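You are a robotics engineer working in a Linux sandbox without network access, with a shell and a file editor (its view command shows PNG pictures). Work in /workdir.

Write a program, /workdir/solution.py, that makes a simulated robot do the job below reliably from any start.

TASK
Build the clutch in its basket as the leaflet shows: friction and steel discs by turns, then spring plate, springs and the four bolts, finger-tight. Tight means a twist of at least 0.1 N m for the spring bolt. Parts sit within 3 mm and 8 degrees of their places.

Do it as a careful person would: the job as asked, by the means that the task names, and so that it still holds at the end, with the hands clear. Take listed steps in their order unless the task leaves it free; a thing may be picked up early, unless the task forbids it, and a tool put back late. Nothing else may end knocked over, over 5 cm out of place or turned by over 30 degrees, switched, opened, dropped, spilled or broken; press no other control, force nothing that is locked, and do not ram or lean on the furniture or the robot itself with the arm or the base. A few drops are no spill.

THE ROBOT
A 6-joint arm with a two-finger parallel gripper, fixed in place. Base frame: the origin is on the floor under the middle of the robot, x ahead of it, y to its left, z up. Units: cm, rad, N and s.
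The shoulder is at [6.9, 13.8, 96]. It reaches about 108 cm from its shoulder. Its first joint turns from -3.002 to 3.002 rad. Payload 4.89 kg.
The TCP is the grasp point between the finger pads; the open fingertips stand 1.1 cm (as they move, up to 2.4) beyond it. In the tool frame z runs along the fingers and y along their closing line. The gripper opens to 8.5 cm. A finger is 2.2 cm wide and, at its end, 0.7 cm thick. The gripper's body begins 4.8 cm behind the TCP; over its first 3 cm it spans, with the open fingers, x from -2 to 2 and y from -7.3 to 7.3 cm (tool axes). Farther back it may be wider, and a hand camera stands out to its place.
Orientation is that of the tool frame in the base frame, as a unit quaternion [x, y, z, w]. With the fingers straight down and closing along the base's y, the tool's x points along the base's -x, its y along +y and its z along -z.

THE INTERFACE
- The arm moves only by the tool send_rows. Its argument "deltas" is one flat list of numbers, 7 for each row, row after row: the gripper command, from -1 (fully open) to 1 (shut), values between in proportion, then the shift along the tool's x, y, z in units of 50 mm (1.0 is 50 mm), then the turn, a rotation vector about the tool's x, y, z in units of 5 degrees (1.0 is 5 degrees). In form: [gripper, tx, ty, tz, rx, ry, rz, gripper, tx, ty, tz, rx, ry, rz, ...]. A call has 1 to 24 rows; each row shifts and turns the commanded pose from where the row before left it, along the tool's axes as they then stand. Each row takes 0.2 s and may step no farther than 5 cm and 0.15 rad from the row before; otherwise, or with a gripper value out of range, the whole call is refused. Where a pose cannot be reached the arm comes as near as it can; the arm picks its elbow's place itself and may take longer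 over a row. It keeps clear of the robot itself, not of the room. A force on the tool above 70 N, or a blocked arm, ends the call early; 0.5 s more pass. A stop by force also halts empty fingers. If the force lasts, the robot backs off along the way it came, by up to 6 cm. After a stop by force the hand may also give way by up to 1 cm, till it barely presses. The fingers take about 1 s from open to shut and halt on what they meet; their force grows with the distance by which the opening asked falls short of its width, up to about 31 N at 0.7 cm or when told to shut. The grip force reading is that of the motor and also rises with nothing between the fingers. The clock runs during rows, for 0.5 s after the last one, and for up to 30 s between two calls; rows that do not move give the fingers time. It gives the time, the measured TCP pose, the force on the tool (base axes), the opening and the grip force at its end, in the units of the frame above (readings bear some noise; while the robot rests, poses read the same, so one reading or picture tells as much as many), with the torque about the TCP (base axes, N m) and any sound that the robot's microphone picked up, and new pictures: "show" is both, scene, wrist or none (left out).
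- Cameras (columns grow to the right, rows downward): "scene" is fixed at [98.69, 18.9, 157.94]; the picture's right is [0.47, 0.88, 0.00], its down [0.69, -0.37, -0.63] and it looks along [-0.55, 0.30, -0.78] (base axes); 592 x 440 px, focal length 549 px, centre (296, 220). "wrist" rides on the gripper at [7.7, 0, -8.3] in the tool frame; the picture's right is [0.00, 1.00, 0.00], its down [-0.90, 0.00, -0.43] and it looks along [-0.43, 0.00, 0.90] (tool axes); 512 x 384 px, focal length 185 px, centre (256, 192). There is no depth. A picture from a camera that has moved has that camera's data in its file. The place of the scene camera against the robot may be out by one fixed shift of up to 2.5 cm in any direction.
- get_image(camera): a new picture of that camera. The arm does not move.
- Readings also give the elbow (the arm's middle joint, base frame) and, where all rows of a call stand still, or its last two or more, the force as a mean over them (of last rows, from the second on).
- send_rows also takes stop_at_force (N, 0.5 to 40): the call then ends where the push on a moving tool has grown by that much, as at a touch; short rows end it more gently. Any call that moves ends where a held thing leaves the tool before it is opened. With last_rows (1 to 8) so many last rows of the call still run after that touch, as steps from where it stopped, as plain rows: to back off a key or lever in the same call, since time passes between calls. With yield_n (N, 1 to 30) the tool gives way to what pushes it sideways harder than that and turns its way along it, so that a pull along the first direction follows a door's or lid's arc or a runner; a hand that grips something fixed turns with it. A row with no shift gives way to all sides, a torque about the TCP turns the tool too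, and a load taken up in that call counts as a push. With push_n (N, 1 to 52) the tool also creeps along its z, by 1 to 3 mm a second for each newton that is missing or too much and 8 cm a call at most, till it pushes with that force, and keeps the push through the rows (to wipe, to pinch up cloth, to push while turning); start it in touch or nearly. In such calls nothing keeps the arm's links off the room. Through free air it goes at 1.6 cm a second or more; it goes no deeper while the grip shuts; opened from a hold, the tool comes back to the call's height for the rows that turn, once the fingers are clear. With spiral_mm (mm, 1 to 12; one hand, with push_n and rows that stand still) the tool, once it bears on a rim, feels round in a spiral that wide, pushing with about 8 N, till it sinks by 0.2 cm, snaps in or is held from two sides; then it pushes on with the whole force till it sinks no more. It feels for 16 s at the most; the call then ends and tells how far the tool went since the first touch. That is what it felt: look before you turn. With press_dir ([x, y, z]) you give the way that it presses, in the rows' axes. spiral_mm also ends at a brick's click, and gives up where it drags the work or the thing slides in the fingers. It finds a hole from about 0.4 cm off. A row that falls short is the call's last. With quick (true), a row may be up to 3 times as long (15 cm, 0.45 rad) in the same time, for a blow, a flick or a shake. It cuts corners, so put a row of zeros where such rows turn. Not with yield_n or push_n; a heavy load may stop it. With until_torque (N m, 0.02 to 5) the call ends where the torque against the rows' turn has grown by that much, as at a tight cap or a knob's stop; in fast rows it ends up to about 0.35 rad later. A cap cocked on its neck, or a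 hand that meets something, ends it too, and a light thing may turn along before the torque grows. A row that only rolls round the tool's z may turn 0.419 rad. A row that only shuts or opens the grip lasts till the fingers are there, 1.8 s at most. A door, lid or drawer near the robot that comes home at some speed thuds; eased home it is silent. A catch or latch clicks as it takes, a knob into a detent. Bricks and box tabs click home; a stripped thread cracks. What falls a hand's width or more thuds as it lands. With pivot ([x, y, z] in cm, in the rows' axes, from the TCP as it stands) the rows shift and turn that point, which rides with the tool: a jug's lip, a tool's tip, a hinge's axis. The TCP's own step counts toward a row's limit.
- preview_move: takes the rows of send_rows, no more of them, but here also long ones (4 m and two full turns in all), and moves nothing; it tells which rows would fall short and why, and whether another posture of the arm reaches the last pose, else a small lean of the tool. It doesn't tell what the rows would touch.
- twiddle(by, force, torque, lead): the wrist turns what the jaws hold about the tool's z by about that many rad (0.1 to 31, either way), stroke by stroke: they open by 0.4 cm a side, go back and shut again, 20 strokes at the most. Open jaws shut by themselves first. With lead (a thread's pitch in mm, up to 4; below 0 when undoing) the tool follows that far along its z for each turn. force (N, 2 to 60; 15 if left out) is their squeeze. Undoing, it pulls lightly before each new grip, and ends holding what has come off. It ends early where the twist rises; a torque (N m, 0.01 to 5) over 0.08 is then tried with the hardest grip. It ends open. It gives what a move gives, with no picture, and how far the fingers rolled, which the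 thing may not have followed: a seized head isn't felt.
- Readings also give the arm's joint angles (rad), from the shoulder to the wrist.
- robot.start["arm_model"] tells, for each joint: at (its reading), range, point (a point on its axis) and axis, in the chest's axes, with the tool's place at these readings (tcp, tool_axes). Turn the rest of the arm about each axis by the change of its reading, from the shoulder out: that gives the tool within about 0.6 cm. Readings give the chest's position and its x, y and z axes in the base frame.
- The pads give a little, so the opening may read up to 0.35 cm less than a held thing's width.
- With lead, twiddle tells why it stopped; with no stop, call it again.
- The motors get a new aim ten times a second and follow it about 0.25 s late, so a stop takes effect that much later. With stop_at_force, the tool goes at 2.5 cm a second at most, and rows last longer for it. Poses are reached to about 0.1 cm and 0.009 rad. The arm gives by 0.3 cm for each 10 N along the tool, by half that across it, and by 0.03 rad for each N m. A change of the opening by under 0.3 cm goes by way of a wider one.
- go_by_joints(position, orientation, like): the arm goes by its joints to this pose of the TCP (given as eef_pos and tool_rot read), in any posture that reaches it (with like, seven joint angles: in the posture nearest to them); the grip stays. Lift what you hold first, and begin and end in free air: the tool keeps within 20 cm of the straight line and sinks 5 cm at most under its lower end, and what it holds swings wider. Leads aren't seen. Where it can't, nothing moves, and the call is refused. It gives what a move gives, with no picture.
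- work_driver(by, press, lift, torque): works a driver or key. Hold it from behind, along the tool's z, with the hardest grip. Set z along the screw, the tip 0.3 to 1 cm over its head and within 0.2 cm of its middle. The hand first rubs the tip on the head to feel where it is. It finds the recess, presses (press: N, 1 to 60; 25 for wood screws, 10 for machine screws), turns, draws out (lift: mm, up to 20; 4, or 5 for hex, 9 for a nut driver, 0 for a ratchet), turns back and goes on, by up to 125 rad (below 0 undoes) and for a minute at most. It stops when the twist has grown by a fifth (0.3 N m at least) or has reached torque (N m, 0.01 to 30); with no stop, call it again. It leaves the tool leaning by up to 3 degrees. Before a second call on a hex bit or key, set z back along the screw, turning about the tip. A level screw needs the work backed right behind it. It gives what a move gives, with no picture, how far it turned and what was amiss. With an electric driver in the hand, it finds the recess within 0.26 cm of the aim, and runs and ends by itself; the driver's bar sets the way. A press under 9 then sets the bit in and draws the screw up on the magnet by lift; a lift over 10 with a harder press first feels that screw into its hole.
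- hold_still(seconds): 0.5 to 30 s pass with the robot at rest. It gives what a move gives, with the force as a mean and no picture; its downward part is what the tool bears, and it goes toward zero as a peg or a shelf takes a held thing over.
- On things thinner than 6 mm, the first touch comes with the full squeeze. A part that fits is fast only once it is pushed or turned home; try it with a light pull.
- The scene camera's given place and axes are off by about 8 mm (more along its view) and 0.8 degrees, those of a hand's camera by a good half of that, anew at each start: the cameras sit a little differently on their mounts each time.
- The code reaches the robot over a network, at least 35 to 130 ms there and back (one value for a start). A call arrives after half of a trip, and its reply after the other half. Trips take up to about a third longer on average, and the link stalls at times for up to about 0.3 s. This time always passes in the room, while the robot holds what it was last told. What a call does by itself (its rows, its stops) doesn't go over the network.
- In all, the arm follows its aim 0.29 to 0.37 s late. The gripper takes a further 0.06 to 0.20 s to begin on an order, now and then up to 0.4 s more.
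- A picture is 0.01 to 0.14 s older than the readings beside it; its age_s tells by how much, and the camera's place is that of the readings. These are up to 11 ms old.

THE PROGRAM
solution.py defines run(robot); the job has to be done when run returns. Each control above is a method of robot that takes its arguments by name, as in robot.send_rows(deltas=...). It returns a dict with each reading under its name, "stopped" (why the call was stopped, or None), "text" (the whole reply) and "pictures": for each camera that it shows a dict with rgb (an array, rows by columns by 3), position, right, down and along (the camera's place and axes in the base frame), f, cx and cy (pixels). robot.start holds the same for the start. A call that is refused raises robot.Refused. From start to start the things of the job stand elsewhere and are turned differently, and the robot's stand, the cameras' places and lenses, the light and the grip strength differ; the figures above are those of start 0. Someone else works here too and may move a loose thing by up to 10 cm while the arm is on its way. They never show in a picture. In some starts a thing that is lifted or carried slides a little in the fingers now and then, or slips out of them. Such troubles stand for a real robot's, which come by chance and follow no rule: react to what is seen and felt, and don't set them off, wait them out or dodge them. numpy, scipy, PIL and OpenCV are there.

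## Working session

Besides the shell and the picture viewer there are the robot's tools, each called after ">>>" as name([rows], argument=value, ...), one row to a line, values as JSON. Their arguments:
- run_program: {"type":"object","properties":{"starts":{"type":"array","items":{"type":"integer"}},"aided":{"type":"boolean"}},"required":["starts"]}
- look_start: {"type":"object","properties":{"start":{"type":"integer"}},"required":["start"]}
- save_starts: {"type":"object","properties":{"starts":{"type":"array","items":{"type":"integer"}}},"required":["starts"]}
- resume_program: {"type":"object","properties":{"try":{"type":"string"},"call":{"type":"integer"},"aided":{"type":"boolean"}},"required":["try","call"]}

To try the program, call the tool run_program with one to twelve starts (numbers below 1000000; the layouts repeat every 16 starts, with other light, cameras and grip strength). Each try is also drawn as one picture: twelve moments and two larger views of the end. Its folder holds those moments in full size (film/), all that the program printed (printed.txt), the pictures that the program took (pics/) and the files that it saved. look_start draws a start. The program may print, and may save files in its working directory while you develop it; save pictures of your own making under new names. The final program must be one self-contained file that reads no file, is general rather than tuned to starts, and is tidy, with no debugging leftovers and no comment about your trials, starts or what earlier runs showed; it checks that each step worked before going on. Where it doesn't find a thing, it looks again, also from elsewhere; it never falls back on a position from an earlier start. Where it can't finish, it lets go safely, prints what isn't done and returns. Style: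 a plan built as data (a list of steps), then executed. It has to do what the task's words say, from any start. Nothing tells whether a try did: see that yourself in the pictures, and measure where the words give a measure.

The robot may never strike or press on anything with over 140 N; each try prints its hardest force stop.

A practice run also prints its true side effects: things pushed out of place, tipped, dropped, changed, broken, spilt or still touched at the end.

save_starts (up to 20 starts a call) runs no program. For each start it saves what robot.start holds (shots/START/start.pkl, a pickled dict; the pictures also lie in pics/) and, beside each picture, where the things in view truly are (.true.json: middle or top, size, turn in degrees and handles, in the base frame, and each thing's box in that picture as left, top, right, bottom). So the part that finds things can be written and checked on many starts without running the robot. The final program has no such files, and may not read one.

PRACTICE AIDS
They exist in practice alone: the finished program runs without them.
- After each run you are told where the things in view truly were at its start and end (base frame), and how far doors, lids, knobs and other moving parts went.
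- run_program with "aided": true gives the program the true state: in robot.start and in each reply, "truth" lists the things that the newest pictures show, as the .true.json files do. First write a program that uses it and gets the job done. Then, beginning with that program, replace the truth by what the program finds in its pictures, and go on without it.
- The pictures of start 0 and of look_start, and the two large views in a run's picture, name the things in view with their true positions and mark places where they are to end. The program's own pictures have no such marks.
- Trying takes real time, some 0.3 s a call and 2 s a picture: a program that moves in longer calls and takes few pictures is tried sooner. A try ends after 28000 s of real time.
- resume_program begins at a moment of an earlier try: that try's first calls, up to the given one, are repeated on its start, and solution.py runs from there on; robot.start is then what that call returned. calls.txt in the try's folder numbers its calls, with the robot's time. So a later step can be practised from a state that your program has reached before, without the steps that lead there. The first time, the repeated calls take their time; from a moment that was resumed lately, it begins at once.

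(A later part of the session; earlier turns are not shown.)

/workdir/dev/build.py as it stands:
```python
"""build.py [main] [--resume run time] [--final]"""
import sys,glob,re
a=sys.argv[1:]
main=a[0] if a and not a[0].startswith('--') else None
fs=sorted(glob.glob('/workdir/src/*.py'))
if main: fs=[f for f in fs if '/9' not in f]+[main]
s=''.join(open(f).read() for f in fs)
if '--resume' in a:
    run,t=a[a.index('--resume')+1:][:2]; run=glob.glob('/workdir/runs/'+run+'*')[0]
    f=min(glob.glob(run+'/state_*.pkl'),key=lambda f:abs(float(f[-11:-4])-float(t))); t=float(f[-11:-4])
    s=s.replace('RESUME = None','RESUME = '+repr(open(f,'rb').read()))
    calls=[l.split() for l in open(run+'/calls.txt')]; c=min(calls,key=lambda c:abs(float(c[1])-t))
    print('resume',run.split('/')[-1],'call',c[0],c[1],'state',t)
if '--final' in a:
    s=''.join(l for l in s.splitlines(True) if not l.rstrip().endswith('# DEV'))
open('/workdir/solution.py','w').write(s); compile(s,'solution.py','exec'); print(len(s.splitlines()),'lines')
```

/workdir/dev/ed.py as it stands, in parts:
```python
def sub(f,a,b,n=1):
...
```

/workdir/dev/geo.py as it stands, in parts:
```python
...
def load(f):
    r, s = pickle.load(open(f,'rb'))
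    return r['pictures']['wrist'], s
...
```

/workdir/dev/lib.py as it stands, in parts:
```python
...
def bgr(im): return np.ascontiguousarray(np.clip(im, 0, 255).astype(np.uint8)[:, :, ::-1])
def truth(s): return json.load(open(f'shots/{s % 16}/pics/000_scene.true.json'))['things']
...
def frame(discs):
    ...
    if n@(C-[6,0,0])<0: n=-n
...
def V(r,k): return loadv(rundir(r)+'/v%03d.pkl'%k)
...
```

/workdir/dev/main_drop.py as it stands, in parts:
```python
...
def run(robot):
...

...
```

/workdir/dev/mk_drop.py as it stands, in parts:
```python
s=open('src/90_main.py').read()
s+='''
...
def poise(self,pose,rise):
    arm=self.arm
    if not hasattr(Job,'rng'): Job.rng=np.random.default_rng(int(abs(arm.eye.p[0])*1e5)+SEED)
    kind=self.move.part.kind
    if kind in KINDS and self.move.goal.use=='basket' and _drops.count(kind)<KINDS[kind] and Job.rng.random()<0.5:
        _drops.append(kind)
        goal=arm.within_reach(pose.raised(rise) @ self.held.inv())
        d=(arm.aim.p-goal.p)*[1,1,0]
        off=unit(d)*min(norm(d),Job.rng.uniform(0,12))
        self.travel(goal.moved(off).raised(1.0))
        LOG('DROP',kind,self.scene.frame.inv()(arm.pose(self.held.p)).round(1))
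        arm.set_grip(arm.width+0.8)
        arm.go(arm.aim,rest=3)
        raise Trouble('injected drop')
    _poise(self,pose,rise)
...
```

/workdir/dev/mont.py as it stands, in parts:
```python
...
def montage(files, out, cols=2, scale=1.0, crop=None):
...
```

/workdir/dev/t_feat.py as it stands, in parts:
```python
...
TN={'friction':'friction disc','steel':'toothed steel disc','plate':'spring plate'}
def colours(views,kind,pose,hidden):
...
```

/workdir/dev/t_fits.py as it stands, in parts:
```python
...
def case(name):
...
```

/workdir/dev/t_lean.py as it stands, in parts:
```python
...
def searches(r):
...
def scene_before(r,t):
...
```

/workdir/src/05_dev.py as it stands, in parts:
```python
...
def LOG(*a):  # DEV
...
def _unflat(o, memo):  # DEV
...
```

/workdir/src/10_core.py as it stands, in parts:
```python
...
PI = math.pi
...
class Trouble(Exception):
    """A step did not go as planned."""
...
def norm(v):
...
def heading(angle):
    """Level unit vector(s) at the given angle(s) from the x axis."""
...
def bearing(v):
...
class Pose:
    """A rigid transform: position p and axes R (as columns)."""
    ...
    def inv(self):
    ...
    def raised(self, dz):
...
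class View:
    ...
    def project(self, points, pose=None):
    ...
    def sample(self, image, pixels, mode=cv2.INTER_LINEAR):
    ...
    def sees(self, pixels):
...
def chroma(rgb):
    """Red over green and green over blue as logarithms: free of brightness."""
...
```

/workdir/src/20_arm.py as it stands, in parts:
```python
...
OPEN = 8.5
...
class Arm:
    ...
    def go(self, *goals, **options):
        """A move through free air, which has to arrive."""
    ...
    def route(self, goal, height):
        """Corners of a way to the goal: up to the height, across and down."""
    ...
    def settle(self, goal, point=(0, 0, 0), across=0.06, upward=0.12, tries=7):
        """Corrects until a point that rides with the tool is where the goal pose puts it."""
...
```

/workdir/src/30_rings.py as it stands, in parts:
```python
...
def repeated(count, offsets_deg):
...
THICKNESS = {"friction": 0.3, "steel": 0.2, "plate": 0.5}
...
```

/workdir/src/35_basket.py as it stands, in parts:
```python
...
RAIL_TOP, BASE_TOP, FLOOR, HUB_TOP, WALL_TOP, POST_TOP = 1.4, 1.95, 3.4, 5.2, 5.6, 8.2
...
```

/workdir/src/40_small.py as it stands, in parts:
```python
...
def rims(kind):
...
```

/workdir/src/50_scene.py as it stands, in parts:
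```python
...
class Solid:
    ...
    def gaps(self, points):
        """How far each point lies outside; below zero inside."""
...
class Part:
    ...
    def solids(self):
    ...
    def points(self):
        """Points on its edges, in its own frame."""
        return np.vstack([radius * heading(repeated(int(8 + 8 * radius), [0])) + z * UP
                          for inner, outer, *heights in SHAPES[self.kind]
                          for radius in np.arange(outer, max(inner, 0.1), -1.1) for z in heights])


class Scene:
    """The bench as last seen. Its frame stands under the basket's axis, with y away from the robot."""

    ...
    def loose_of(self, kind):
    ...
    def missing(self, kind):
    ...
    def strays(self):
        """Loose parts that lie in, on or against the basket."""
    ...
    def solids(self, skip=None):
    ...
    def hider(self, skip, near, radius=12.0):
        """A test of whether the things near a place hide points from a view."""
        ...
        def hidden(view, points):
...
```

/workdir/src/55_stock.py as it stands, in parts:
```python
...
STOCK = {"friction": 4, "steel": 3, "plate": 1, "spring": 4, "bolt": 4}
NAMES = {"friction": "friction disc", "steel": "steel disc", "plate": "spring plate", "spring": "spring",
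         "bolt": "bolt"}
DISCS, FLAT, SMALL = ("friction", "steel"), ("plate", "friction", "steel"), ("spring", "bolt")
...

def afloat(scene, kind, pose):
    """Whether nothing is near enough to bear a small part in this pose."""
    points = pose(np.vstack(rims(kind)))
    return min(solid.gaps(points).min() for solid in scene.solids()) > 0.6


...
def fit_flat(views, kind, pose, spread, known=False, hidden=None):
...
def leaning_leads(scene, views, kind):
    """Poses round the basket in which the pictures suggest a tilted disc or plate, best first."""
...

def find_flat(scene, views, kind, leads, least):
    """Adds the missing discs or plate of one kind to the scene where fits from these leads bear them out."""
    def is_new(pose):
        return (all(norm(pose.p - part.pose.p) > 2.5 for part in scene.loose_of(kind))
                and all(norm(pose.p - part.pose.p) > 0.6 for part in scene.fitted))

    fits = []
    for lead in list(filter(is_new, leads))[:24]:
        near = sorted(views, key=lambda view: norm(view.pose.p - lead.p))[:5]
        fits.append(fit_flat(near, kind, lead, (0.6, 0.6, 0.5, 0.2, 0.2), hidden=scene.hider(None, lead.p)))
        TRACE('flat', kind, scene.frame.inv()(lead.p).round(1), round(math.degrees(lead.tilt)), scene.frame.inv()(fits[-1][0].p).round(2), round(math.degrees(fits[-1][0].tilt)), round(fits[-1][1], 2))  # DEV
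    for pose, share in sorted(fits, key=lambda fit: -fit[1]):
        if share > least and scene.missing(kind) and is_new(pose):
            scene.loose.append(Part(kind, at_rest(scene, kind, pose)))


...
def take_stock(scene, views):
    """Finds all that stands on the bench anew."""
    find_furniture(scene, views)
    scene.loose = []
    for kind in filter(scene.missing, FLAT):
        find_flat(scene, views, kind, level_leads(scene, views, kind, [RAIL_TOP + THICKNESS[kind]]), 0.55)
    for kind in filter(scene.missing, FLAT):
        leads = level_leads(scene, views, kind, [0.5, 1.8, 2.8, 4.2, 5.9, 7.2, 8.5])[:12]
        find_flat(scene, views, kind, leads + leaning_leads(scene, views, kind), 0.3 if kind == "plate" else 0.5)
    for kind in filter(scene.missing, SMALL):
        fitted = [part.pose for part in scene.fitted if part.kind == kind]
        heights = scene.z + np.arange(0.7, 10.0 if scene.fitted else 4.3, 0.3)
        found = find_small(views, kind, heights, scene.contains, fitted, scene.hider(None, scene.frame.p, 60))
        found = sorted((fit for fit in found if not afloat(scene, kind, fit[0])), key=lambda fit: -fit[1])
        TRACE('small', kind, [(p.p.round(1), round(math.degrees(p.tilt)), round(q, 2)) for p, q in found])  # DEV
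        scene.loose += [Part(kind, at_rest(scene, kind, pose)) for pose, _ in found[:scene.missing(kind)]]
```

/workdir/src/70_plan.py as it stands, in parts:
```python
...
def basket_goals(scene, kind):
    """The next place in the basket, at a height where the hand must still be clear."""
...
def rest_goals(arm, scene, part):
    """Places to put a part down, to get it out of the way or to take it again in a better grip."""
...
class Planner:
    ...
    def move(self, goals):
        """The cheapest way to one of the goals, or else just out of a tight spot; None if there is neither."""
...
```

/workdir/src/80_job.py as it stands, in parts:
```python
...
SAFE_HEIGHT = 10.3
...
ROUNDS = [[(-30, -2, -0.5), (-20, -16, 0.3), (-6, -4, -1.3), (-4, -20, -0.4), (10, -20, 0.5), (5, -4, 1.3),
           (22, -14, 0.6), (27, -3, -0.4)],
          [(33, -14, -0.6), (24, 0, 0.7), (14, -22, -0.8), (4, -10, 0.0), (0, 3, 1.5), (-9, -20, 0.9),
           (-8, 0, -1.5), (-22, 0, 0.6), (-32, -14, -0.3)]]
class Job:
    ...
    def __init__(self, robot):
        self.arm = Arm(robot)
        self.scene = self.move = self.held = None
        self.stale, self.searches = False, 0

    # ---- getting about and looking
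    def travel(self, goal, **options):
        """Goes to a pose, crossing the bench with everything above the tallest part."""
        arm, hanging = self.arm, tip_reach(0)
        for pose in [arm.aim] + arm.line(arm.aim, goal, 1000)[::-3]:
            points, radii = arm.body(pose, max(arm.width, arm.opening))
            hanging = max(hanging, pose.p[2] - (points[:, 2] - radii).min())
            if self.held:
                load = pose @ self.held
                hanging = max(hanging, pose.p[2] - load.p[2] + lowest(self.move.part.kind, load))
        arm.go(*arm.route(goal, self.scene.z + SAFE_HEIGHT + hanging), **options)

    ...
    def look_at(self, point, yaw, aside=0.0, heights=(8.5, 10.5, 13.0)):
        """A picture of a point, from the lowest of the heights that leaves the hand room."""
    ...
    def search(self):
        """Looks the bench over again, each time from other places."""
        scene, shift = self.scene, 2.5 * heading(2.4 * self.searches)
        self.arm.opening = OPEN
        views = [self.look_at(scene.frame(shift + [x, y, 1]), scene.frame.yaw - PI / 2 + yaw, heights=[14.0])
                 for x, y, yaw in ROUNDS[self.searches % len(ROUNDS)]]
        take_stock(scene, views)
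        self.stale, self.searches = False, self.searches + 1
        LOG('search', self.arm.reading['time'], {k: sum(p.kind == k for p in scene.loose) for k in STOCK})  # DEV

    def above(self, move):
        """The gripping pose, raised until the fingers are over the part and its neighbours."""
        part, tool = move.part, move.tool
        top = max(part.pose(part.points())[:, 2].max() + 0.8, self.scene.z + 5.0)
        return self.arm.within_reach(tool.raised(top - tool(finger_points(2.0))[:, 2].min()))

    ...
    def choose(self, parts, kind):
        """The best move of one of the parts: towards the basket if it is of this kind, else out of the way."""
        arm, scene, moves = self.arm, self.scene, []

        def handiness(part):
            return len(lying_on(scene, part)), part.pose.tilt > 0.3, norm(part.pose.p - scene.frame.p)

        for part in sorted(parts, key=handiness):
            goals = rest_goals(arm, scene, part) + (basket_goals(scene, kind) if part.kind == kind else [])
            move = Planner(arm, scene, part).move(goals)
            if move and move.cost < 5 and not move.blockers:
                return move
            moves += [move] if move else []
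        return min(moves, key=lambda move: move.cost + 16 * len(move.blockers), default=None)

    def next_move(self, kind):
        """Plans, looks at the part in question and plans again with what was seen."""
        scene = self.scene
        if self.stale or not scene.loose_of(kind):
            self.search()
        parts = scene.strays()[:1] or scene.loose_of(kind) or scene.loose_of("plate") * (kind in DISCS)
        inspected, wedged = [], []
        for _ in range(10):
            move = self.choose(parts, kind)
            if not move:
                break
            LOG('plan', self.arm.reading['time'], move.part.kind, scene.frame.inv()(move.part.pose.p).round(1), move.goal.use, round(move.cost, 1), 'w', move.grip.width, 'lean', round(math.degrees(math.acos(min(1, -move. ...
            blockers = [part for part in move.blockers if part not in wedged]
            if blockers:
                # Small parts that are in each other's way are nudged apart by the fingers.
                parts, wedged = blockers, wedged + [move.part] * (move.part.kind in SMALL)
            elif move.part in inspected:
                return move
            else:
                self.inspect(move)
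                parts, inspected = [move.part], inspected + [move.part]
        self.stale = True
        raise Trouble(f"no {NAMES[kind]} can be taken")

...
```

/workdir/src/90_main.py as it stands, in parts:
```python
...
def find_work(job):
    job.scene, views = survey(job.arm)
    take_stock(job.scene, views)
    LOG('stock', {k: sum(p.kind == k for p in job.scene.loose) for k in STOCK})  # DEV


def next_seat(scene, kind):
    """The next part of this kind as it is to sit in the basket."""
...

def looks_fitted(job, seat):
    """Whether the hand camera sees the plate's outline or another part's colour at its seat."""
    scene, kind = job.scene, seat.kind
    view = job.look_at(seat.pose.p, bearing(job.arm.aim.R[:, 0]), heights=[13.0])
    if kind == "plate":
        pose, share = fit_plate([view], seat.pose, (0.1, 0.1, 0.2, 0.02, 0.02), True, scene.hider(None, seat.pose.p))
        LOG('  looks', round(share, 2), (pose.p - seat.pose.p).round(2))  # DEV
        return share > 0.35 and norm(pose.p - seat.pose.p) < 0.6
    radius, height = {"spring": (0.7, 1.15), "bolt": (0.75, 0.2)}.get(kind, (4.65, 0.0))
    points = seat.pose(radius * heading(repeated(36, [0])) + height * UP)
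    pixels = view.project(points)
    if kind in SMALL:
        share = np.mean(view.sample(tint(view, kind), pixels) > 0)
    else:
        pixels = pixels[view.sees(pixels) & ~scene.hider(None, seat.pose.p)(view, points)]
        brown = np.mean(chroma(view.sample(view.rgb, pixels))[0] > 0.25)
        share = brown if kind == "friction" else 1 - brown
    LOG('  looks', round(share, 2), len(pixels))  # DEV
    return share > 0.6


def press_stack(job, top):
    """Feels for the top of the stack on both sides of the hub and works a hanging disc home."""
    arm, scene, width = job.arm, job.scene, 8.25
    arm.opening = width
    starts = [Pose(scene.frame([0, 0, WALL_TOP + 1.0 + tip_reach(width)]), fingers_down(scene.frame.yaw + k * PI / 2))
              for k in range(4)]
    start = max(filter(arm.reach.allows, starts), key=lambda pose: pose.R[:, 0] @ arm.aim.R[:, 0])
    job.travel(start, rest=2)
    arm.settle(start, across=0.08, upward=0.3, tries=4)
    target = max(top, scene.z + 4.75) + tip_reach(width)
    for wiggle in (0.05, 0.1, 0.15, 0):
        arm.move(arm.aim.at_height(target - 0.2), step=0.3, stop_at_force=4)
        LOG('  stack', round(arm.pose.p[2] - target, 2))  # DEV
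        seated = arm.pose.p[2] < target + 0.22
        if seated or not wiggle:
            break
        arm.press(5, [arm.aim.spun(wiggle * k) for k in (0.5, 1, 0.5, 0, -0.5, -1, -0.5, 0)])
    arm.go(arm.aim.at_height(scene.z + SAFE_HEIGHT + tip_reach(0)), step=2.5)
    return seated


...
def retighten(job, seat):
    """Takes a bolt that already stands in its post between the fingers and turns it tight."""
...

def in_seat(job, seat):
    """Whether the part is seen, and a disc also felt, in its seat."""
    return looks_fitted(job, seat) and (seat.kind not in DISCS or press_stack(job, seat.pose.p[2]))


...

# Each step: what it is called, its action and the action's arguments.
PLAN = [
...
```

```bash
cd /workdir && cat > dev/t_feat1.py <<'EOF'
exec(open('dev/t_feat.py').read().split("for f in sorted")[0])
for f in sorted(glob.glob('dev/fits/*.pkl')):
    name=os.path.basename(f)[:-4]; fits,sc=pickle.load(open(f,'rb')); sc=_unflat(sc,{})
    _,vs=case(name); row={k:[] for k in FLAT}
    for x in sorted(fits,key=lambda x:-x['share']):
        if x['stage']!=1 or x['share']<0.3: continue
        pose=Pose(*x['pose']); kind=x['kind']; sc.loose=_unflat(x['loose'],{})
        near=sorted(vs,key=lambda v:norm(v.pose.p-pose.p))[:5]
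        (a,_),(b,_)=colours(near,kind,pose,sc.hider(None,pose.p))
        lab=''
        if '@' not in name:
            t=min((t for t in truth(int(name.split('start')[1])) if t['name']==TN[kind]),key=lambda t:norm(pose.p-t['centre']))
            if norm(pose([0,0,.55 if kind=='plate' else -.1])-t['centre'])>0.5: lab='X'
        row[kind].append(f"{x['share']:.2f}*{(a or 0)-(b or 0):.2f}{lab}")
    print(name[4:],' | '.join(' '.join(v) for v in row.values()))
EOF
python3 dev/t_feat1.py
```

```text
start41 0.44*0.69X 0.34*-0.21X | 0.95*0.63 0.94*0.61 0.93*0.60 0.78*0.60 | 1.00*0.83 0.98*0.83 0.70*0.60
start43 0.69*0.74 | 0.91*0.52 0.89*0.53 0.87*0.55 0.85*0.46 | 0.97*0.79 0.96*0.78 0.89*0.73
start44 0.86*0.86 0.40*0.40X | 0.96*0.55 0.95*0.53 0.95*0.51 0.83*0.57 | 0.99*0.68 0.98*0.80 0.94*0.76
start45 0.85*-0.06X 0.85*0.89 | 0.95*0.61 0.94*0.60 0.92*0.66 0.91*0.65 0.30*0.18X | 0.99*0.84 0.97*0.83
start46 0.90*0.89 | 0.94*0.57 0.93*0.57 0.88*0.52 0.81*0.53 | 0.99*0.83 0.98*0.79 0.97*0.86
start47 0.70*0.74 | 0.96*0.52 0.92*0.45 0.92*0.52 0.80*0.45 0.30*0.31X | 0.97*0.79 0.95*0.79 0.94*0.79
start48 0.85*0.89 0.45*0.19X | 0.95*0.56 0.92*0.61 0.92*0.57 0.91*0.63 | 0.98*0.82 0.98*0.80 0.89*0.77
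start49 0.85*0.72 | 0.93*0.51 0.92*0.50 0.91*0.49 0.89*0.46 | 1.00*0.81 0.98*0.76 0.96*0.76
start50 0.86*0.78 0.50*-0.04X | 0.96*0.61 0.94*0.61 0.90*0.61 0.88*0.59 | 0.99*0.68 0.98*0.79 0.98*0.74
start51 0.85*0.58 | 0.89*0.50 0.89*0.49 0.89*0.43 0.86*0.46 | 0.99*0.81 0.96*0.75 0.89*0.75
start54 0.69*0.91 0.37*-0.07X | 0.91*0.45 0.89*0.41 0.88*0.39 0.87*0.41 | 0.98*0.79 0.95*0.78 0.91*0.70
start57 0.43*0.67X 0.31*0.26X | 0.95*0.49 0.92*0.51 0.92*0.45 0.87*0.50 | 0.98*0.81 0.93*0.68 0.70*0.56
start52 0.80*0.68 0.77*-0.04X | 0.94*0.48 0.93*0.47 0.91*0.48 0.88*0.50 | 0.99*0.85 0.99*0.82 0.97*0.85
start53 0.64*0.72 | 0.94*0.39 0.90*0.35 0.87*0.41 0.86*0.42 | 0.91*0.82 0.90*0.75
start55 0.70*0.84 0.38*0.00X | 0.94*0.53 0.93*0.57 0.87*0.50 0.83*0.49 | 0.94*0.80 0.92*0.80 0.90*0.70
start56 0.79*0.70 0.56*0.13X | 0.96*0.51 0.96*0.50 0.93*0.51 0.91*0.51 | 0.95*0.78 0.93*0.72 0.88*0.71
start58 0.68*0.80 | 0.92*0.45 0.92*0.41 0.89*0.36 0.85*0.43 | 0.95*0.84 0.92*0.75 0.89*0.80
start60 0.87*0.87 0.58*0.00X 0.36*0.24X | 0.92*0.56 0.90*0.57 0.85*0.58 0.84*0.59 | 0.98*0.79 0.97*0.79
start64 0.79*0.87 0.36*0.14X 0.30*0.15X | 0.95*0.54 0.91*0.57 0.90*0.51 0.90*0.60 | 0.97*0.79 0.96*0.83 0.96*0.77
start65 0.74*0.86 0.72*0.03X | 0.92*0.44 0.92*0.37 0.91*0.39 0.90*0.44 | 0.99*0.82 0.99*0.77 0.87*0.66
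start70 0.70*0.88 | 0.96*0.52 0.94*0.49 0.90*0.51 0.86*0.50 | 0.98*0.78 0.97*0.80 0.93*0.83
start75 0.91*0.67 0.40*-0.02X | 0.91*0.58 0.91*0.56 0.89*0.60 0.88*0.57 | 0.98*0.80 0.96*0.75
start66 0.87*0.84 0.44*0.00X | 0.96*0.57 0.94*0.59 0.92*0.61 0.86*0.55 | 0.98*0.84 0.97*0.85 0.90*0.77
start67 0.93*0.82 | 0.95*0.55 0.93*0.60 0.90*0.61 0.90*0.53 | 0.99*0.84 0.97*0.73 0.95*0.81
start71 0.82*0.88 0.52*0.41X 0.47*0.02X | 0.94*0.57 0.91*0.56 0.87*0.64 0.81*0.62 | 0.96*0.82 0.96*0.74 0.93*0.77
start71@387 0.80*0.99 0.44*0.01 0.35*0.35 | 0.76*0.64 | 
start71@462 0.86*0.96 0.32*0.36 | 0.80*0.69 | 0.35*0.42
start72 0.68*0.74 | 0.95*0.29 0.95*0.43 0.90*0.27 0.86*0.29 | 0.94*0.84 0.89*0.91 0.85*0.78
start72@206 0.76*0.74 | 0.84*0.40 0.78*0.29 0.75*0.41 | 0.94*0.92 0.93*0.93
start72@327 0.44*0.66 0.33*-0.02 | 0.78*0.31 0.75*0.40 0.72*0.33 | 0.83*0.44 0.81*0.90
start73 0.44*0.67X | 0.95*0.46 0.90*0.44 0.88*0.42 0.86*0.44 | 0.93*0.81 0.92*0.77 0.70*0.59
start74 0.80*0.86 | 0.93*0.55 0.90*0.57 0.86*0.59 0.82*0.55X | 0.97*0.81 0.96*0.90 0.87*0.79
start74@189 0.83*0.86 | 0.85*0.56 0.81*0.60 | 0.98*0.85 0.95*0.82 0.95*0.84
start74@98 0.86*0.88 0.47*0.03 | 0.85*0.62 0.80*0.63 0.77*0.64 | 0.99*0.86 0.97*0.84 0.96*0.85
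```

```bash
cd /workdir && sed -n 1,40p src/40_small.py && grep -h "looks" runs/02[2378]*/trace.txt runs/031*/trace.txt | grep "\[" | sort | uniq | head -40; cat dev/ed.py
```

```text
# ---------------------------------------------------------------- springs and bolts, by their coloured silhouettes

# Solids of revolution about each part's z axis: (inner radius, outer radius, bottom, top).
SHAPES = {
    "friction": [(DISC_BORE, 5.6, -0.3, 0.0)],
    "steel": [(TOOTH_RADIUS, DISC_RADIUS, -0.2, 0.0)],
    "plate": [(0.0, DISC_RADIUS, -0.5, 0.0), (0.0, 1.1, 0.0, 1.6)],
    "spring": [(0.0, 0.825, -1.25, 1.25)],
    "bolt": [(0.0, 0.25, -1.2, 0.0), (0.0, 0.95, 0.0, 0.2), (0.0, 0.67, 0.2, 1.1)],
}
RIM = heading(np.arange(20) * PI / 10)


def tint(view, kind):
    """Above zero where the picture has the colour of springs or of bolts."""
    rgb = cv2.GaussianBlur(view.rgb, (0, 0), 0.5) + 6.0
    red, yellow = chroma(rgb)
    if kind == "spring":
        core, excess = red - yellow - 0.42, rgb @ np.float32([1, -2, 1])
        fringe = np.minimum((excess - 0.4 * cv2.dilate(excess, np.ones((5, 5)))) / 100, core + 0.35)
        glare = np.minimum.reduce([red - 0.13, red - 2.2 * yellow - 0.02, (rgb[..., 0] - 185) / 200])
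        return np.max([core] + [np.where(cv2.dilate(core, np.ones((size, size))) > 0.1, more, core)
                                for more, size in ((fringe, 5), (glare, 15))], 0)
    core = cv2.morphologyEx((yellow - red > 0.3).astype(np.uint8), cv2.MORPH_OPEN, np.ones((2, 2), np.uint8))
    apart = cv2.distanceTransform(1 - core, cv2.DIST_L2, 3)
    behind = ((apart > 3) & (view.free > 0)).astype(np.float32) + 1e-4

    def over_background(image):
        return image - cv2.GaussianBlur(image * behind, (0, 0), 2.5) / cv2.GaussianBlur(behind, (0, 0), 2.5)

    grey = rgb.mean(2)
    glint = np.minimum(over_background(grey) - 60, grey - 170) / 150
    fringe = np.maximum(over_background(yellow - np.maximum(red - 0.3, 0)) - 0.28, glint)
    return np.where(core > 0, np.maximum(fringe, 0.1), np.minimum(fringe, 0.2 * (3.5 - apart)))


def rims(kind):
    return [np.vstack([outer * RIM + z * UP for z in heights]) for _, outer, *heights in SHAPES[kind]]
##   looks 0.47 [-0.04  0.08  0.36]
##   looks 0.47 [-0.07 -0.    0.42]
##   looks 0.51 [-0.02  0.02  0.44]
##   looks 0.55 [-0.03  0.07  0.33]
##   looks 0.55 [-0.04  0.02  0.35]
##   looks 0.59 [0.05 0.01 0.26]
##   looks 0.65 [-0.01  0.07 -0.03]
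##   looks 0.72 [-0.01  0.02  0.03]
##   looks 0.73 [-0.05  0.04  0.09]
##   looks 0.74 [-0.05  0.03 -0.03]
##   looks 0.75 [-0.03  0.05 -0.04]
##   looks 0.79 [-0.04  0.09 -0.08]
##   looks 0.82 [-0.04  0.11 -0.02]
##   looks 0.83 [-0.01 -0.02  0.01]
##   looks 0.85 [ 0.02  0.03 -0.  ]
##   looks 0.86 [ 0.01 -0.05 -0.02]
##   looks 0.87 [ 0.01  0.03 -0.01]
##   looks 0.87 [ 0.03  0.02 -0.03]
##   looks 0.88 [-0.03 -0.05 -0.05]
##   looks 0.89 [ 0.06 -0.   -0.05]
##   looks 0.89 [-0.05  0.05 -0.08]
##   looks 0.91 [-0.01 -0.   -0.04]
##   looks 0.92 [ 0.04  0.04 -0.04]
##   looks 0.92 [-0.01  0.   -0.09]
##   looks 0.93 [ 0.03  0.03 -0.01]
def sub(f,a,b,n=1):
    f='/workdir/src/'+f; s=open(f).read(); assert s.count(a)>=1,(f,a); open(f,'w').write(s.replace(a,b,n))
```

```bash
cd /workdir && cat > /tmp/e2.py <<'EOF'
exec(open('dev/ed.py').read())
sub('55_stock.py','''def find_flat(scene, views, kind, leads, least):''','''def colour_match(views, kind, pose, hidden):
    """How clearly the colour of a disc or plate in this pose ends at its rim, from 0 to 1."""
    feature, full = (brownness, 0.3) if kind == "friction" else (greyness, 0.7)
    means = []
    for radius in (4.65, 5.9):
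        points, warmths = pose(radius * heading(repeated(48, [0]))), []
        for view in views:
            pixels = view.project(points)
            warmths.extend(sum(chroma(view.sample(view.rgb, pixels)))[view.sees(pixels) & ~hidden(view, points)] / 2)
        means.append(feature(np.array(warmths)).sum() / max(len(warmths), 20))
    return float(np.clip((means[0] - means[1]) / full, 0, 1))


def find_flat(scene, views, kind, leads, least):''')
sub('55_stock.py','''        near = sorted(views, key=lambda view: norm(view.pose.p - lead.p))[:5]
        fits.append(fit_flat(near, kind, lead, (0.6, 0.6, 0.5, 0.2, 0.2), hidden=scene.hider(None, lead.p)))
''','''        near, hidden = sorted(views, key=lambda view: norm(view.pose.p - lead.p))[:5], scene.hider(None, lead.p)
        pose, share = fit_flat(near, kind, lead, (0.6, 0.6, 0.5, 0.2, 0.2), hidden=hidden)
        fits.append((pose, share * colour_match(near, kind, pose, hidden)))
''')
sub('55_stock.py','''    for pose, share in sorted(fits, key=lambda fit: -fit[1]):
        if share > least and scene.missing(kind) and is_new(pose):''','''    for pose, merit in sorted(fits, key=lambda fit: -fit[1]):
        if merit > least and scene.missing(kind) and is_new(pose) and not afloat(scene, kind, pose, 1.2):''')
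sub('55_stock.py','''[RAIL_TOP + THICKNESS[kind]]), 0.55)''','''[RAIL_TOP + THICKNESS[kind]]), 0.5)''')
sub('55_stock.py','''leaning_leads(scene, views, kind), 0.3 if kind == "plate" else 0.5)''','''leaning_leads(scene, views, kind), 0.37)''')
sub('55_stock.py','''def afloat(scene, kind, pose):
    """Whether nothing is near enough to bear a small part in this pose."""
    points = pose(np.vstack(rims(kind)))
    return min(solid.gaps(points).min() for solid in scene.solids()) > 0.6''','''def afloat(scene, kind, pose, gap=0.6):
    """Whether nothing is near enough to bear a part in this pose."""
    points = pose(Part(kind, pose).points())
    return min(solid.gaps(points).min() for solid in scene.solids()) > gap''')

sub('80_job.py','''        self.stale, self.searches = False, 0
''','''        self.stale = False  # whether things may lie elsewhere than the scene says
        self.rounds = self.most_seen = self.plate_lifts = 0
''')
sub('80_job.py','''        arm.go(*arm.route(goal, self.scene.z + SAFE_HEIGHT + hanging), **options)''','''        height = max([self.scene.z + SAFE_HEIGHT] + [part.top() + 1.3 for part in self.scene.loose])
        arm.go(*arm.route(goal, height + hanging), **options)''')
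sub('80_job.py','''        """Looks the bench over again, each time from other places."""
        scene, shift = self.scene, 2.5 * heading(2.4 * self.searches)
        self.arm.opening = OPEN
        views = [self.look_at(scene.frame(shift + [x, y, 1]), scene.frame.yaw - PI / 2 + yaw, heights=[14.0])
                 for x, y, yaw in ROUNDS[self.searches % len(ROUNDS)]]
        take_stock(scene, views)
        self.stale, self.searches = False, self.searches + 1
        LOG('search', self.arm.reading['time'], {k: sum(p.kind == k for p in scene.loose) for k in STOCK})  # DEV
''','''        """Looks the bench over again, each time from other places, and once more if a part has gone missing."""
        scene, views = self.scene, []
        self.arm.opening = OPEN
        for _ in ROUNDS:
            shift = 2.5 * heading(2.4 * self.rounds)
            views += [self.look_at(scene.frame(shift + [x, y, 1]), scene.frame.yaw - PI / 2 + yaw, heights=[14.0])
                      for x, y, yaw in ROUNDS[self.rounds % len(ROUNDS)]]
            self.rounds += 1
            take_stock(scene, views)
            LOG('search', self.arm.reading['time'], {k: sum(p.kind == k for p in scene.loose) for k in STOCK}, [(p.kind, scene.frame.inv()(p.pose.p).round(1), round(math.degrees(p.pose.tilt))) for p in scene.strays()])  # DEV
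            if len(scene.loose + scene.fitted) >= self.most_seen:
                break
        self.stale, self.most_seen = False, max(self.most_seen, len(scene.loose + scene.fitted))
''')
sub('80_job.py','''        top = max(part.pose(part.points())[:, 2].max() + 0.8, self.scene.z + 5.0)''','''        top = max(part.top() + 0.8, self.scene.z + 5.0)''')
sub('80_job.py','''        parts = scene.strays()[:1] or scene.loose_of(kind) or scene.loose_of("plate") * (kind in DISCS)
        inspected, wedged = [], []
''','''        parts, inspected, wedged = scene.strays() or scene.loose_of(kind), [], []
        if not parts and kind in DISCS and self.plate_lifts < 3:
            # A disc may lie hidden under the plate.
            parts, self.plate_lifts = scene.loose_of("plate"), self.plate_lifts + 1
''')
sub('50_scene.py','''                          for radius in np.arange(outer, max(inner, 0.1), -1.1) for z in heights])
''','''                          for radius in np.arange(outer, max(inner, 0.1), -1.1) for z in heights])

    def top(self):
        return self.pose(self.points())[:, 2].max()
''')
sub('90_main.py','''    take_stock(job.scene, views)
''','''    take_stock(job.scene, views)
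    job.most_seen = len(job.scene.loose)
''')
s=open('src/90_main.py').read()
a=s.index('def looks_fitted'); b=s.index('    radius, height = {"spring"')
s=s[:a]+'''def looks_fitted(job, seat):
    """Whether the hand camera sees the part's colour at its seat."""
    scene, kind = job.scene, seat.kind
    view = job.look_at(seat.pose.p, bearing(job.arm.aim.R[:, 0]), heights=[13.0])
'''+s[b:]
open('src/90_main.py','w').write(s)
sub('90_main.py','''    job.travel(start, rest=2)
    arm.settle(start, across=0.08, upward=0.3, tries=4)
''','''    job.travel(start.raised(3.5), rest=2)
    if arm.move(start, step=0.5, stop_at_force=4):
        arm.go(start.raised(3.5), step=1.0)
        return False
    arm.settle(start, across=0.08, upward=0.3, tries=4)
''')
s=open('src/90_main.py').read()
a=s.index('def in_seat'); b=s.index('# Each step:')
s=s[:a]+'''def feels_fitted(job, seat):
    return seat.kind in SMALL or press_stack(job, seat.pose.p[2])


def fit_part(job, kind, insert):
    """Fits the next part of a kind, unless one that got away has already found the seat."""
    seat = next_seat(job.scene, kind)
    seen = job.stale and looks_fitted(job, seat)
    if seen and kind == "bolt":
        retighten(job, seat)
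    elif not (seen and feels_fitted(job, seat)):
        if seen:
            job.search()
            if not job.scene.strays():
                raise Trouble(f"the {NAMES[kind]} hangs above its place")
        insert(job, seat)
        if not (looks_fitted(job, seat) and feels_fitted(job, seat)):
            job.stale = True
            raise Trouble(f"the {NAMES[kind]} is not in its place")
    job.scene.fitted.append(seat)


'''+s[b:]
open('src/90_main.py','w').write(s)
EOF
python3 /tmp/e2.py && grep -n "strays" src/*.py && python3 dev/t_lean.py 032_start72 327 032_start74 189 032_start71 462
```

```text
src/50_scene.py:75:    def strays(self):
src/80_job.py:60:            LOG('search', self.arm.reading['time'], {k: sum(p.kind == k for p in scene.loose) for k in STOCK}, [(p.kind, scene.frame.inv()(p.pose.p).round(1), round(math.degrees(p.pose.tilt))) for p in scene.strays()])  # DEV
src/80_job.py:109:        parts, inspected, wedged = scene.strays() or scene.loose_of(kind), [], []
src/90_main.py:173:            if not job.scene.strays():
032_start72 327.8 8 50.3 {'friction': 0, 'steel': 1, 'plate': 0, 'spring': 0, 'bolt': 0}
     steel [ 9.1 -3.2  3.4] 38 True
     plate [37.6  2.3  1.9] 0 False
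032_start74 189.2 9 30.6 {'friction': 0, 'steel': 0, 'plate': 0, 'spring': 0, 'bolt': 1}
     plate [28.1  2.7  2. ] 2 False
     friction [ 0.3 -0.1  6.1] 23 True
     friction [-7.1  1.5  4.1] 40 True
032_start71 462.6 8 43.0 {'friction': 0, 'steel': 0, 'plate': 0, 'spring': 0, 'bolt': 0}
     plate [-20.3  -2.5   1.9] 0 False
     steel [ 8.8 -1.9  3.6] 34 True
```

```bash
cd /workdir && cat > /tmp/e3.py <<'EOF'
exec(open('dev/ed.py').read())
sub('80_job.py','''            goals = rest_goals(arm, scene, part) + (basket_goals(scene, kind) if part.kind == kind else [])
''','''            due = part.kind == kind and all(stray is part for stray in scene.strays())
            goals = rest_goals(arm, scene, part) + (basket_goals(scene, kind) if due else [])
''')
sub('80_job.py','''towards the basket if it is of this kind, else out of the way."""''','''to a clear basket if it is of this kind, else out of the way."""''')
EOF
python3 /tmp/e3.py; cat > /tmp/p.py <<'EOF'
exec(open('dev/t_lean.py').read().rsplit('if __name__',1)[0])
r='032_start72'; t,ks=min(searches(r),key=lambda s:abs(s[0]-327)); sc=scene_before(r,t); vs=[V(r,k) for k in ks]
print([(p.kind) for p in sc.fitted], [(p.kind,sc.frame.inv()(p.pose.p).round(1)) for p in sc.loose if p.kind in FLAT])
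import cProfile,pstats
cProfile.run('take_stock(sc,vs)','/tmp/prof'); pstats.Stats('/tmp/prof').sort_stats('cumtime').print_stats(22)
print([(p.kind,sc.frame.inv()(p.pose.p).round(1)) for p in sc.loose if p.kind in FLAT])
montage([bgr(v.rgb) for v in vs],3,'/tmp/m.png') if 0 else cv2.imwrite('/tmp/m.png',np.vstack([np.hstack([bgr(v.rgb) for v in vs[i:i+3]]) for i in (2,5)]))
EOF
python3 /tmp/p.py | cut -c1-250
```

```text
['friction'] [('plate', array([37. ,  2.4,  1.9])), ('friction', array([-32.6,   0.1,   1.7])), ('friction', array([-18.6, -14.7,   1.7])), ('friction', array([-33. , -14.3,   1.7])), ('steel', array([ 34.4, -14.2,   1.6]))]
Tue Dec 22 06:40:56 2026    /tmp/prof

         8212101 function calls (8211133 primitive calls) in 63.250 seconds

   Ordered by: cumulative time
   List reduced from 337 to 22 due to restriction <22>

   ncalls  tottime  percall  cumtime  percall filename:lineno(function)
        1    0.000    0.000   63.250   63.250 {built-in method builtins.exec}
        1    0.000    0.000   63.250   63.250 <string>:1(<module>)
        1    0.001    0.001   63.250   63.250 src/55_stock.py:159(take_stock)
        2    0.024    0.012   26.312   13.156 src/40_small.py:148(find_small)
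      499    0.670    0.001   25.671    0.051 src/30_rings.py:70(solve)
        5    0.003    0.001   18.403    3.681 src/55_stock.py:133(find_flat)
        8    0.002    0.000   18.093    2.262 src/40_small.py:136(fit_afresh)
       84    0.012    0.000   17.937    0.214 src/40_small.py:108(fit_blots)
       56    0.000    0.000   17.393    0.311 src/55_stock.py:77(fit_flat)
      115    0.041    0.000   16.997    0.148 src/30_rings.py:95(fit_outline)
     6498    0.325    0.000   14.117    0.002 src/40_small.py:119(residuals)
        2    0.114    0.057   11.169    5.585 src/55_stock.py:99(leaning_leads)
    23462    0.915    0.000   10.121    0.000 src/30_rings.py:102(residuals)
       27    0.001    0.000    9.410    0.349 src/45_flat.py:47(fit_plate)
   178547    5.963    0.000    9.128    0.000 src/10_core.py:147(project)
    23855    2.250    0.000    8.637    0.000 src/40_small.py:49(beyond)
      118    0.699    0.006    8.096    0.069 src/45_flat.py:21(mosaic)
       29    0.001    0.000    7.983    0.275 src/30_rings.py:190(fit_disc)
   118488    0.864    0.000    7.584    0.000 src/30_rings.py:66(misses)
     2560    0.618    0.000    7.119    0.003 src/40_small.py:96(middles)
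2030/1342    0.004    0.000    6.521    0.005 {built-in method builtins.max}
       24    0.000    0.000    6.512    0.271 src/40_small.py:144(<genexpr>)


[('friction', array([-32.6,   0.1,   1.7])), ('friction', array([-18.6, -14.7,   1.7])), ('friction', array([-33. , -14.3,   1.7])), ('steel', array([ 34.9, -14.3,   1.6])), ('steel', array([ 9.1, -3.2,  3.4])), ('plate', array([37.6,  2.3,  1.9]))]
```

View /tmp/m.png

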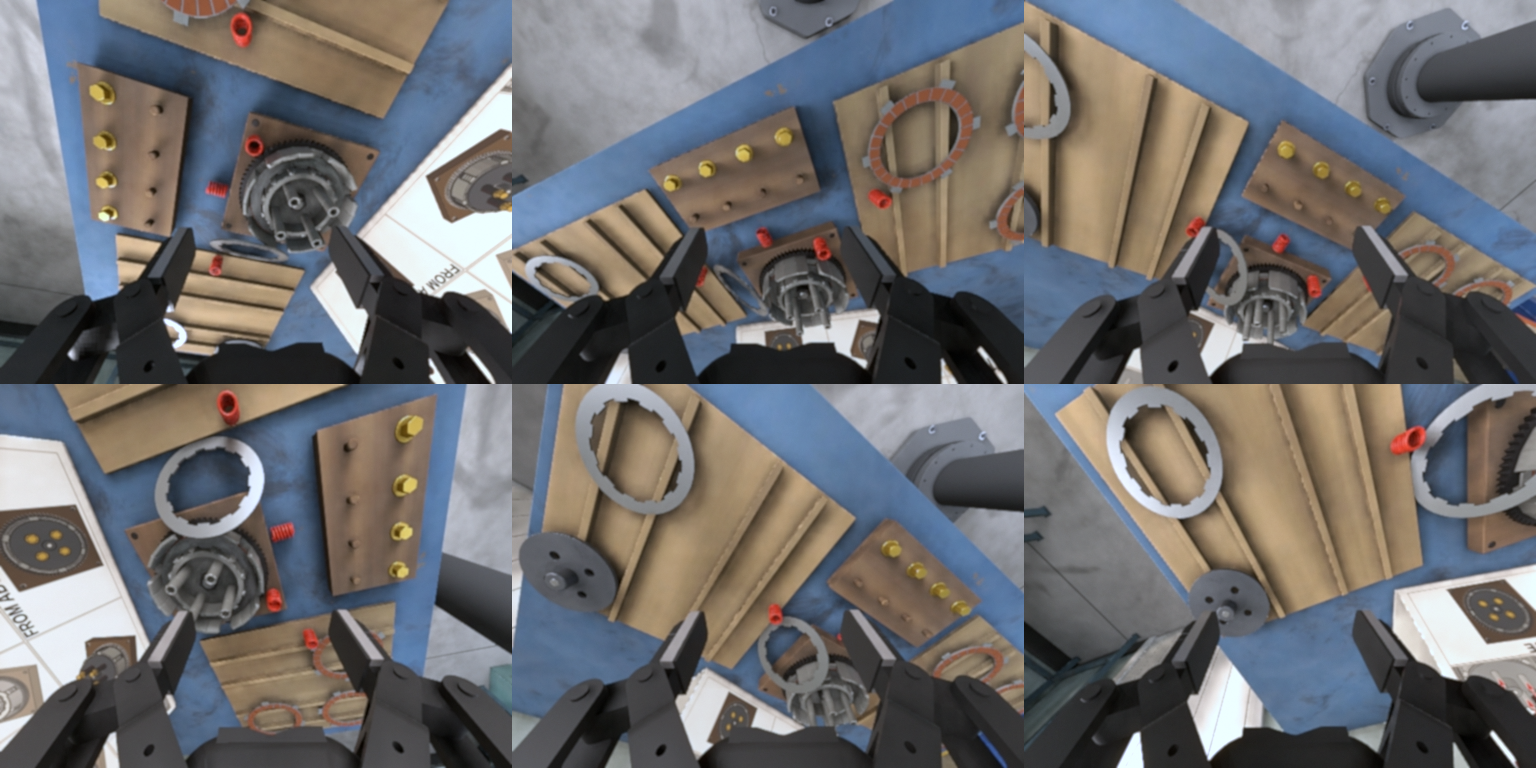

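```bash
cd /workdir && python3 dev/mk_drop.py 7 "dict(friction=1,steel=1,plate=1)" && sed -i 's/Job.rng.random()<0.5/Job.rng.random()<0.7/; s/Job.rng.uniform(0,12)/Job.rng.uniform(0,9)/' dev/main_drop.py && echo "del PLAN[9:]" >> dev/main_drop.py && python3 dev/build.py dev/main_drop.py
```

```text
2163 lines
```

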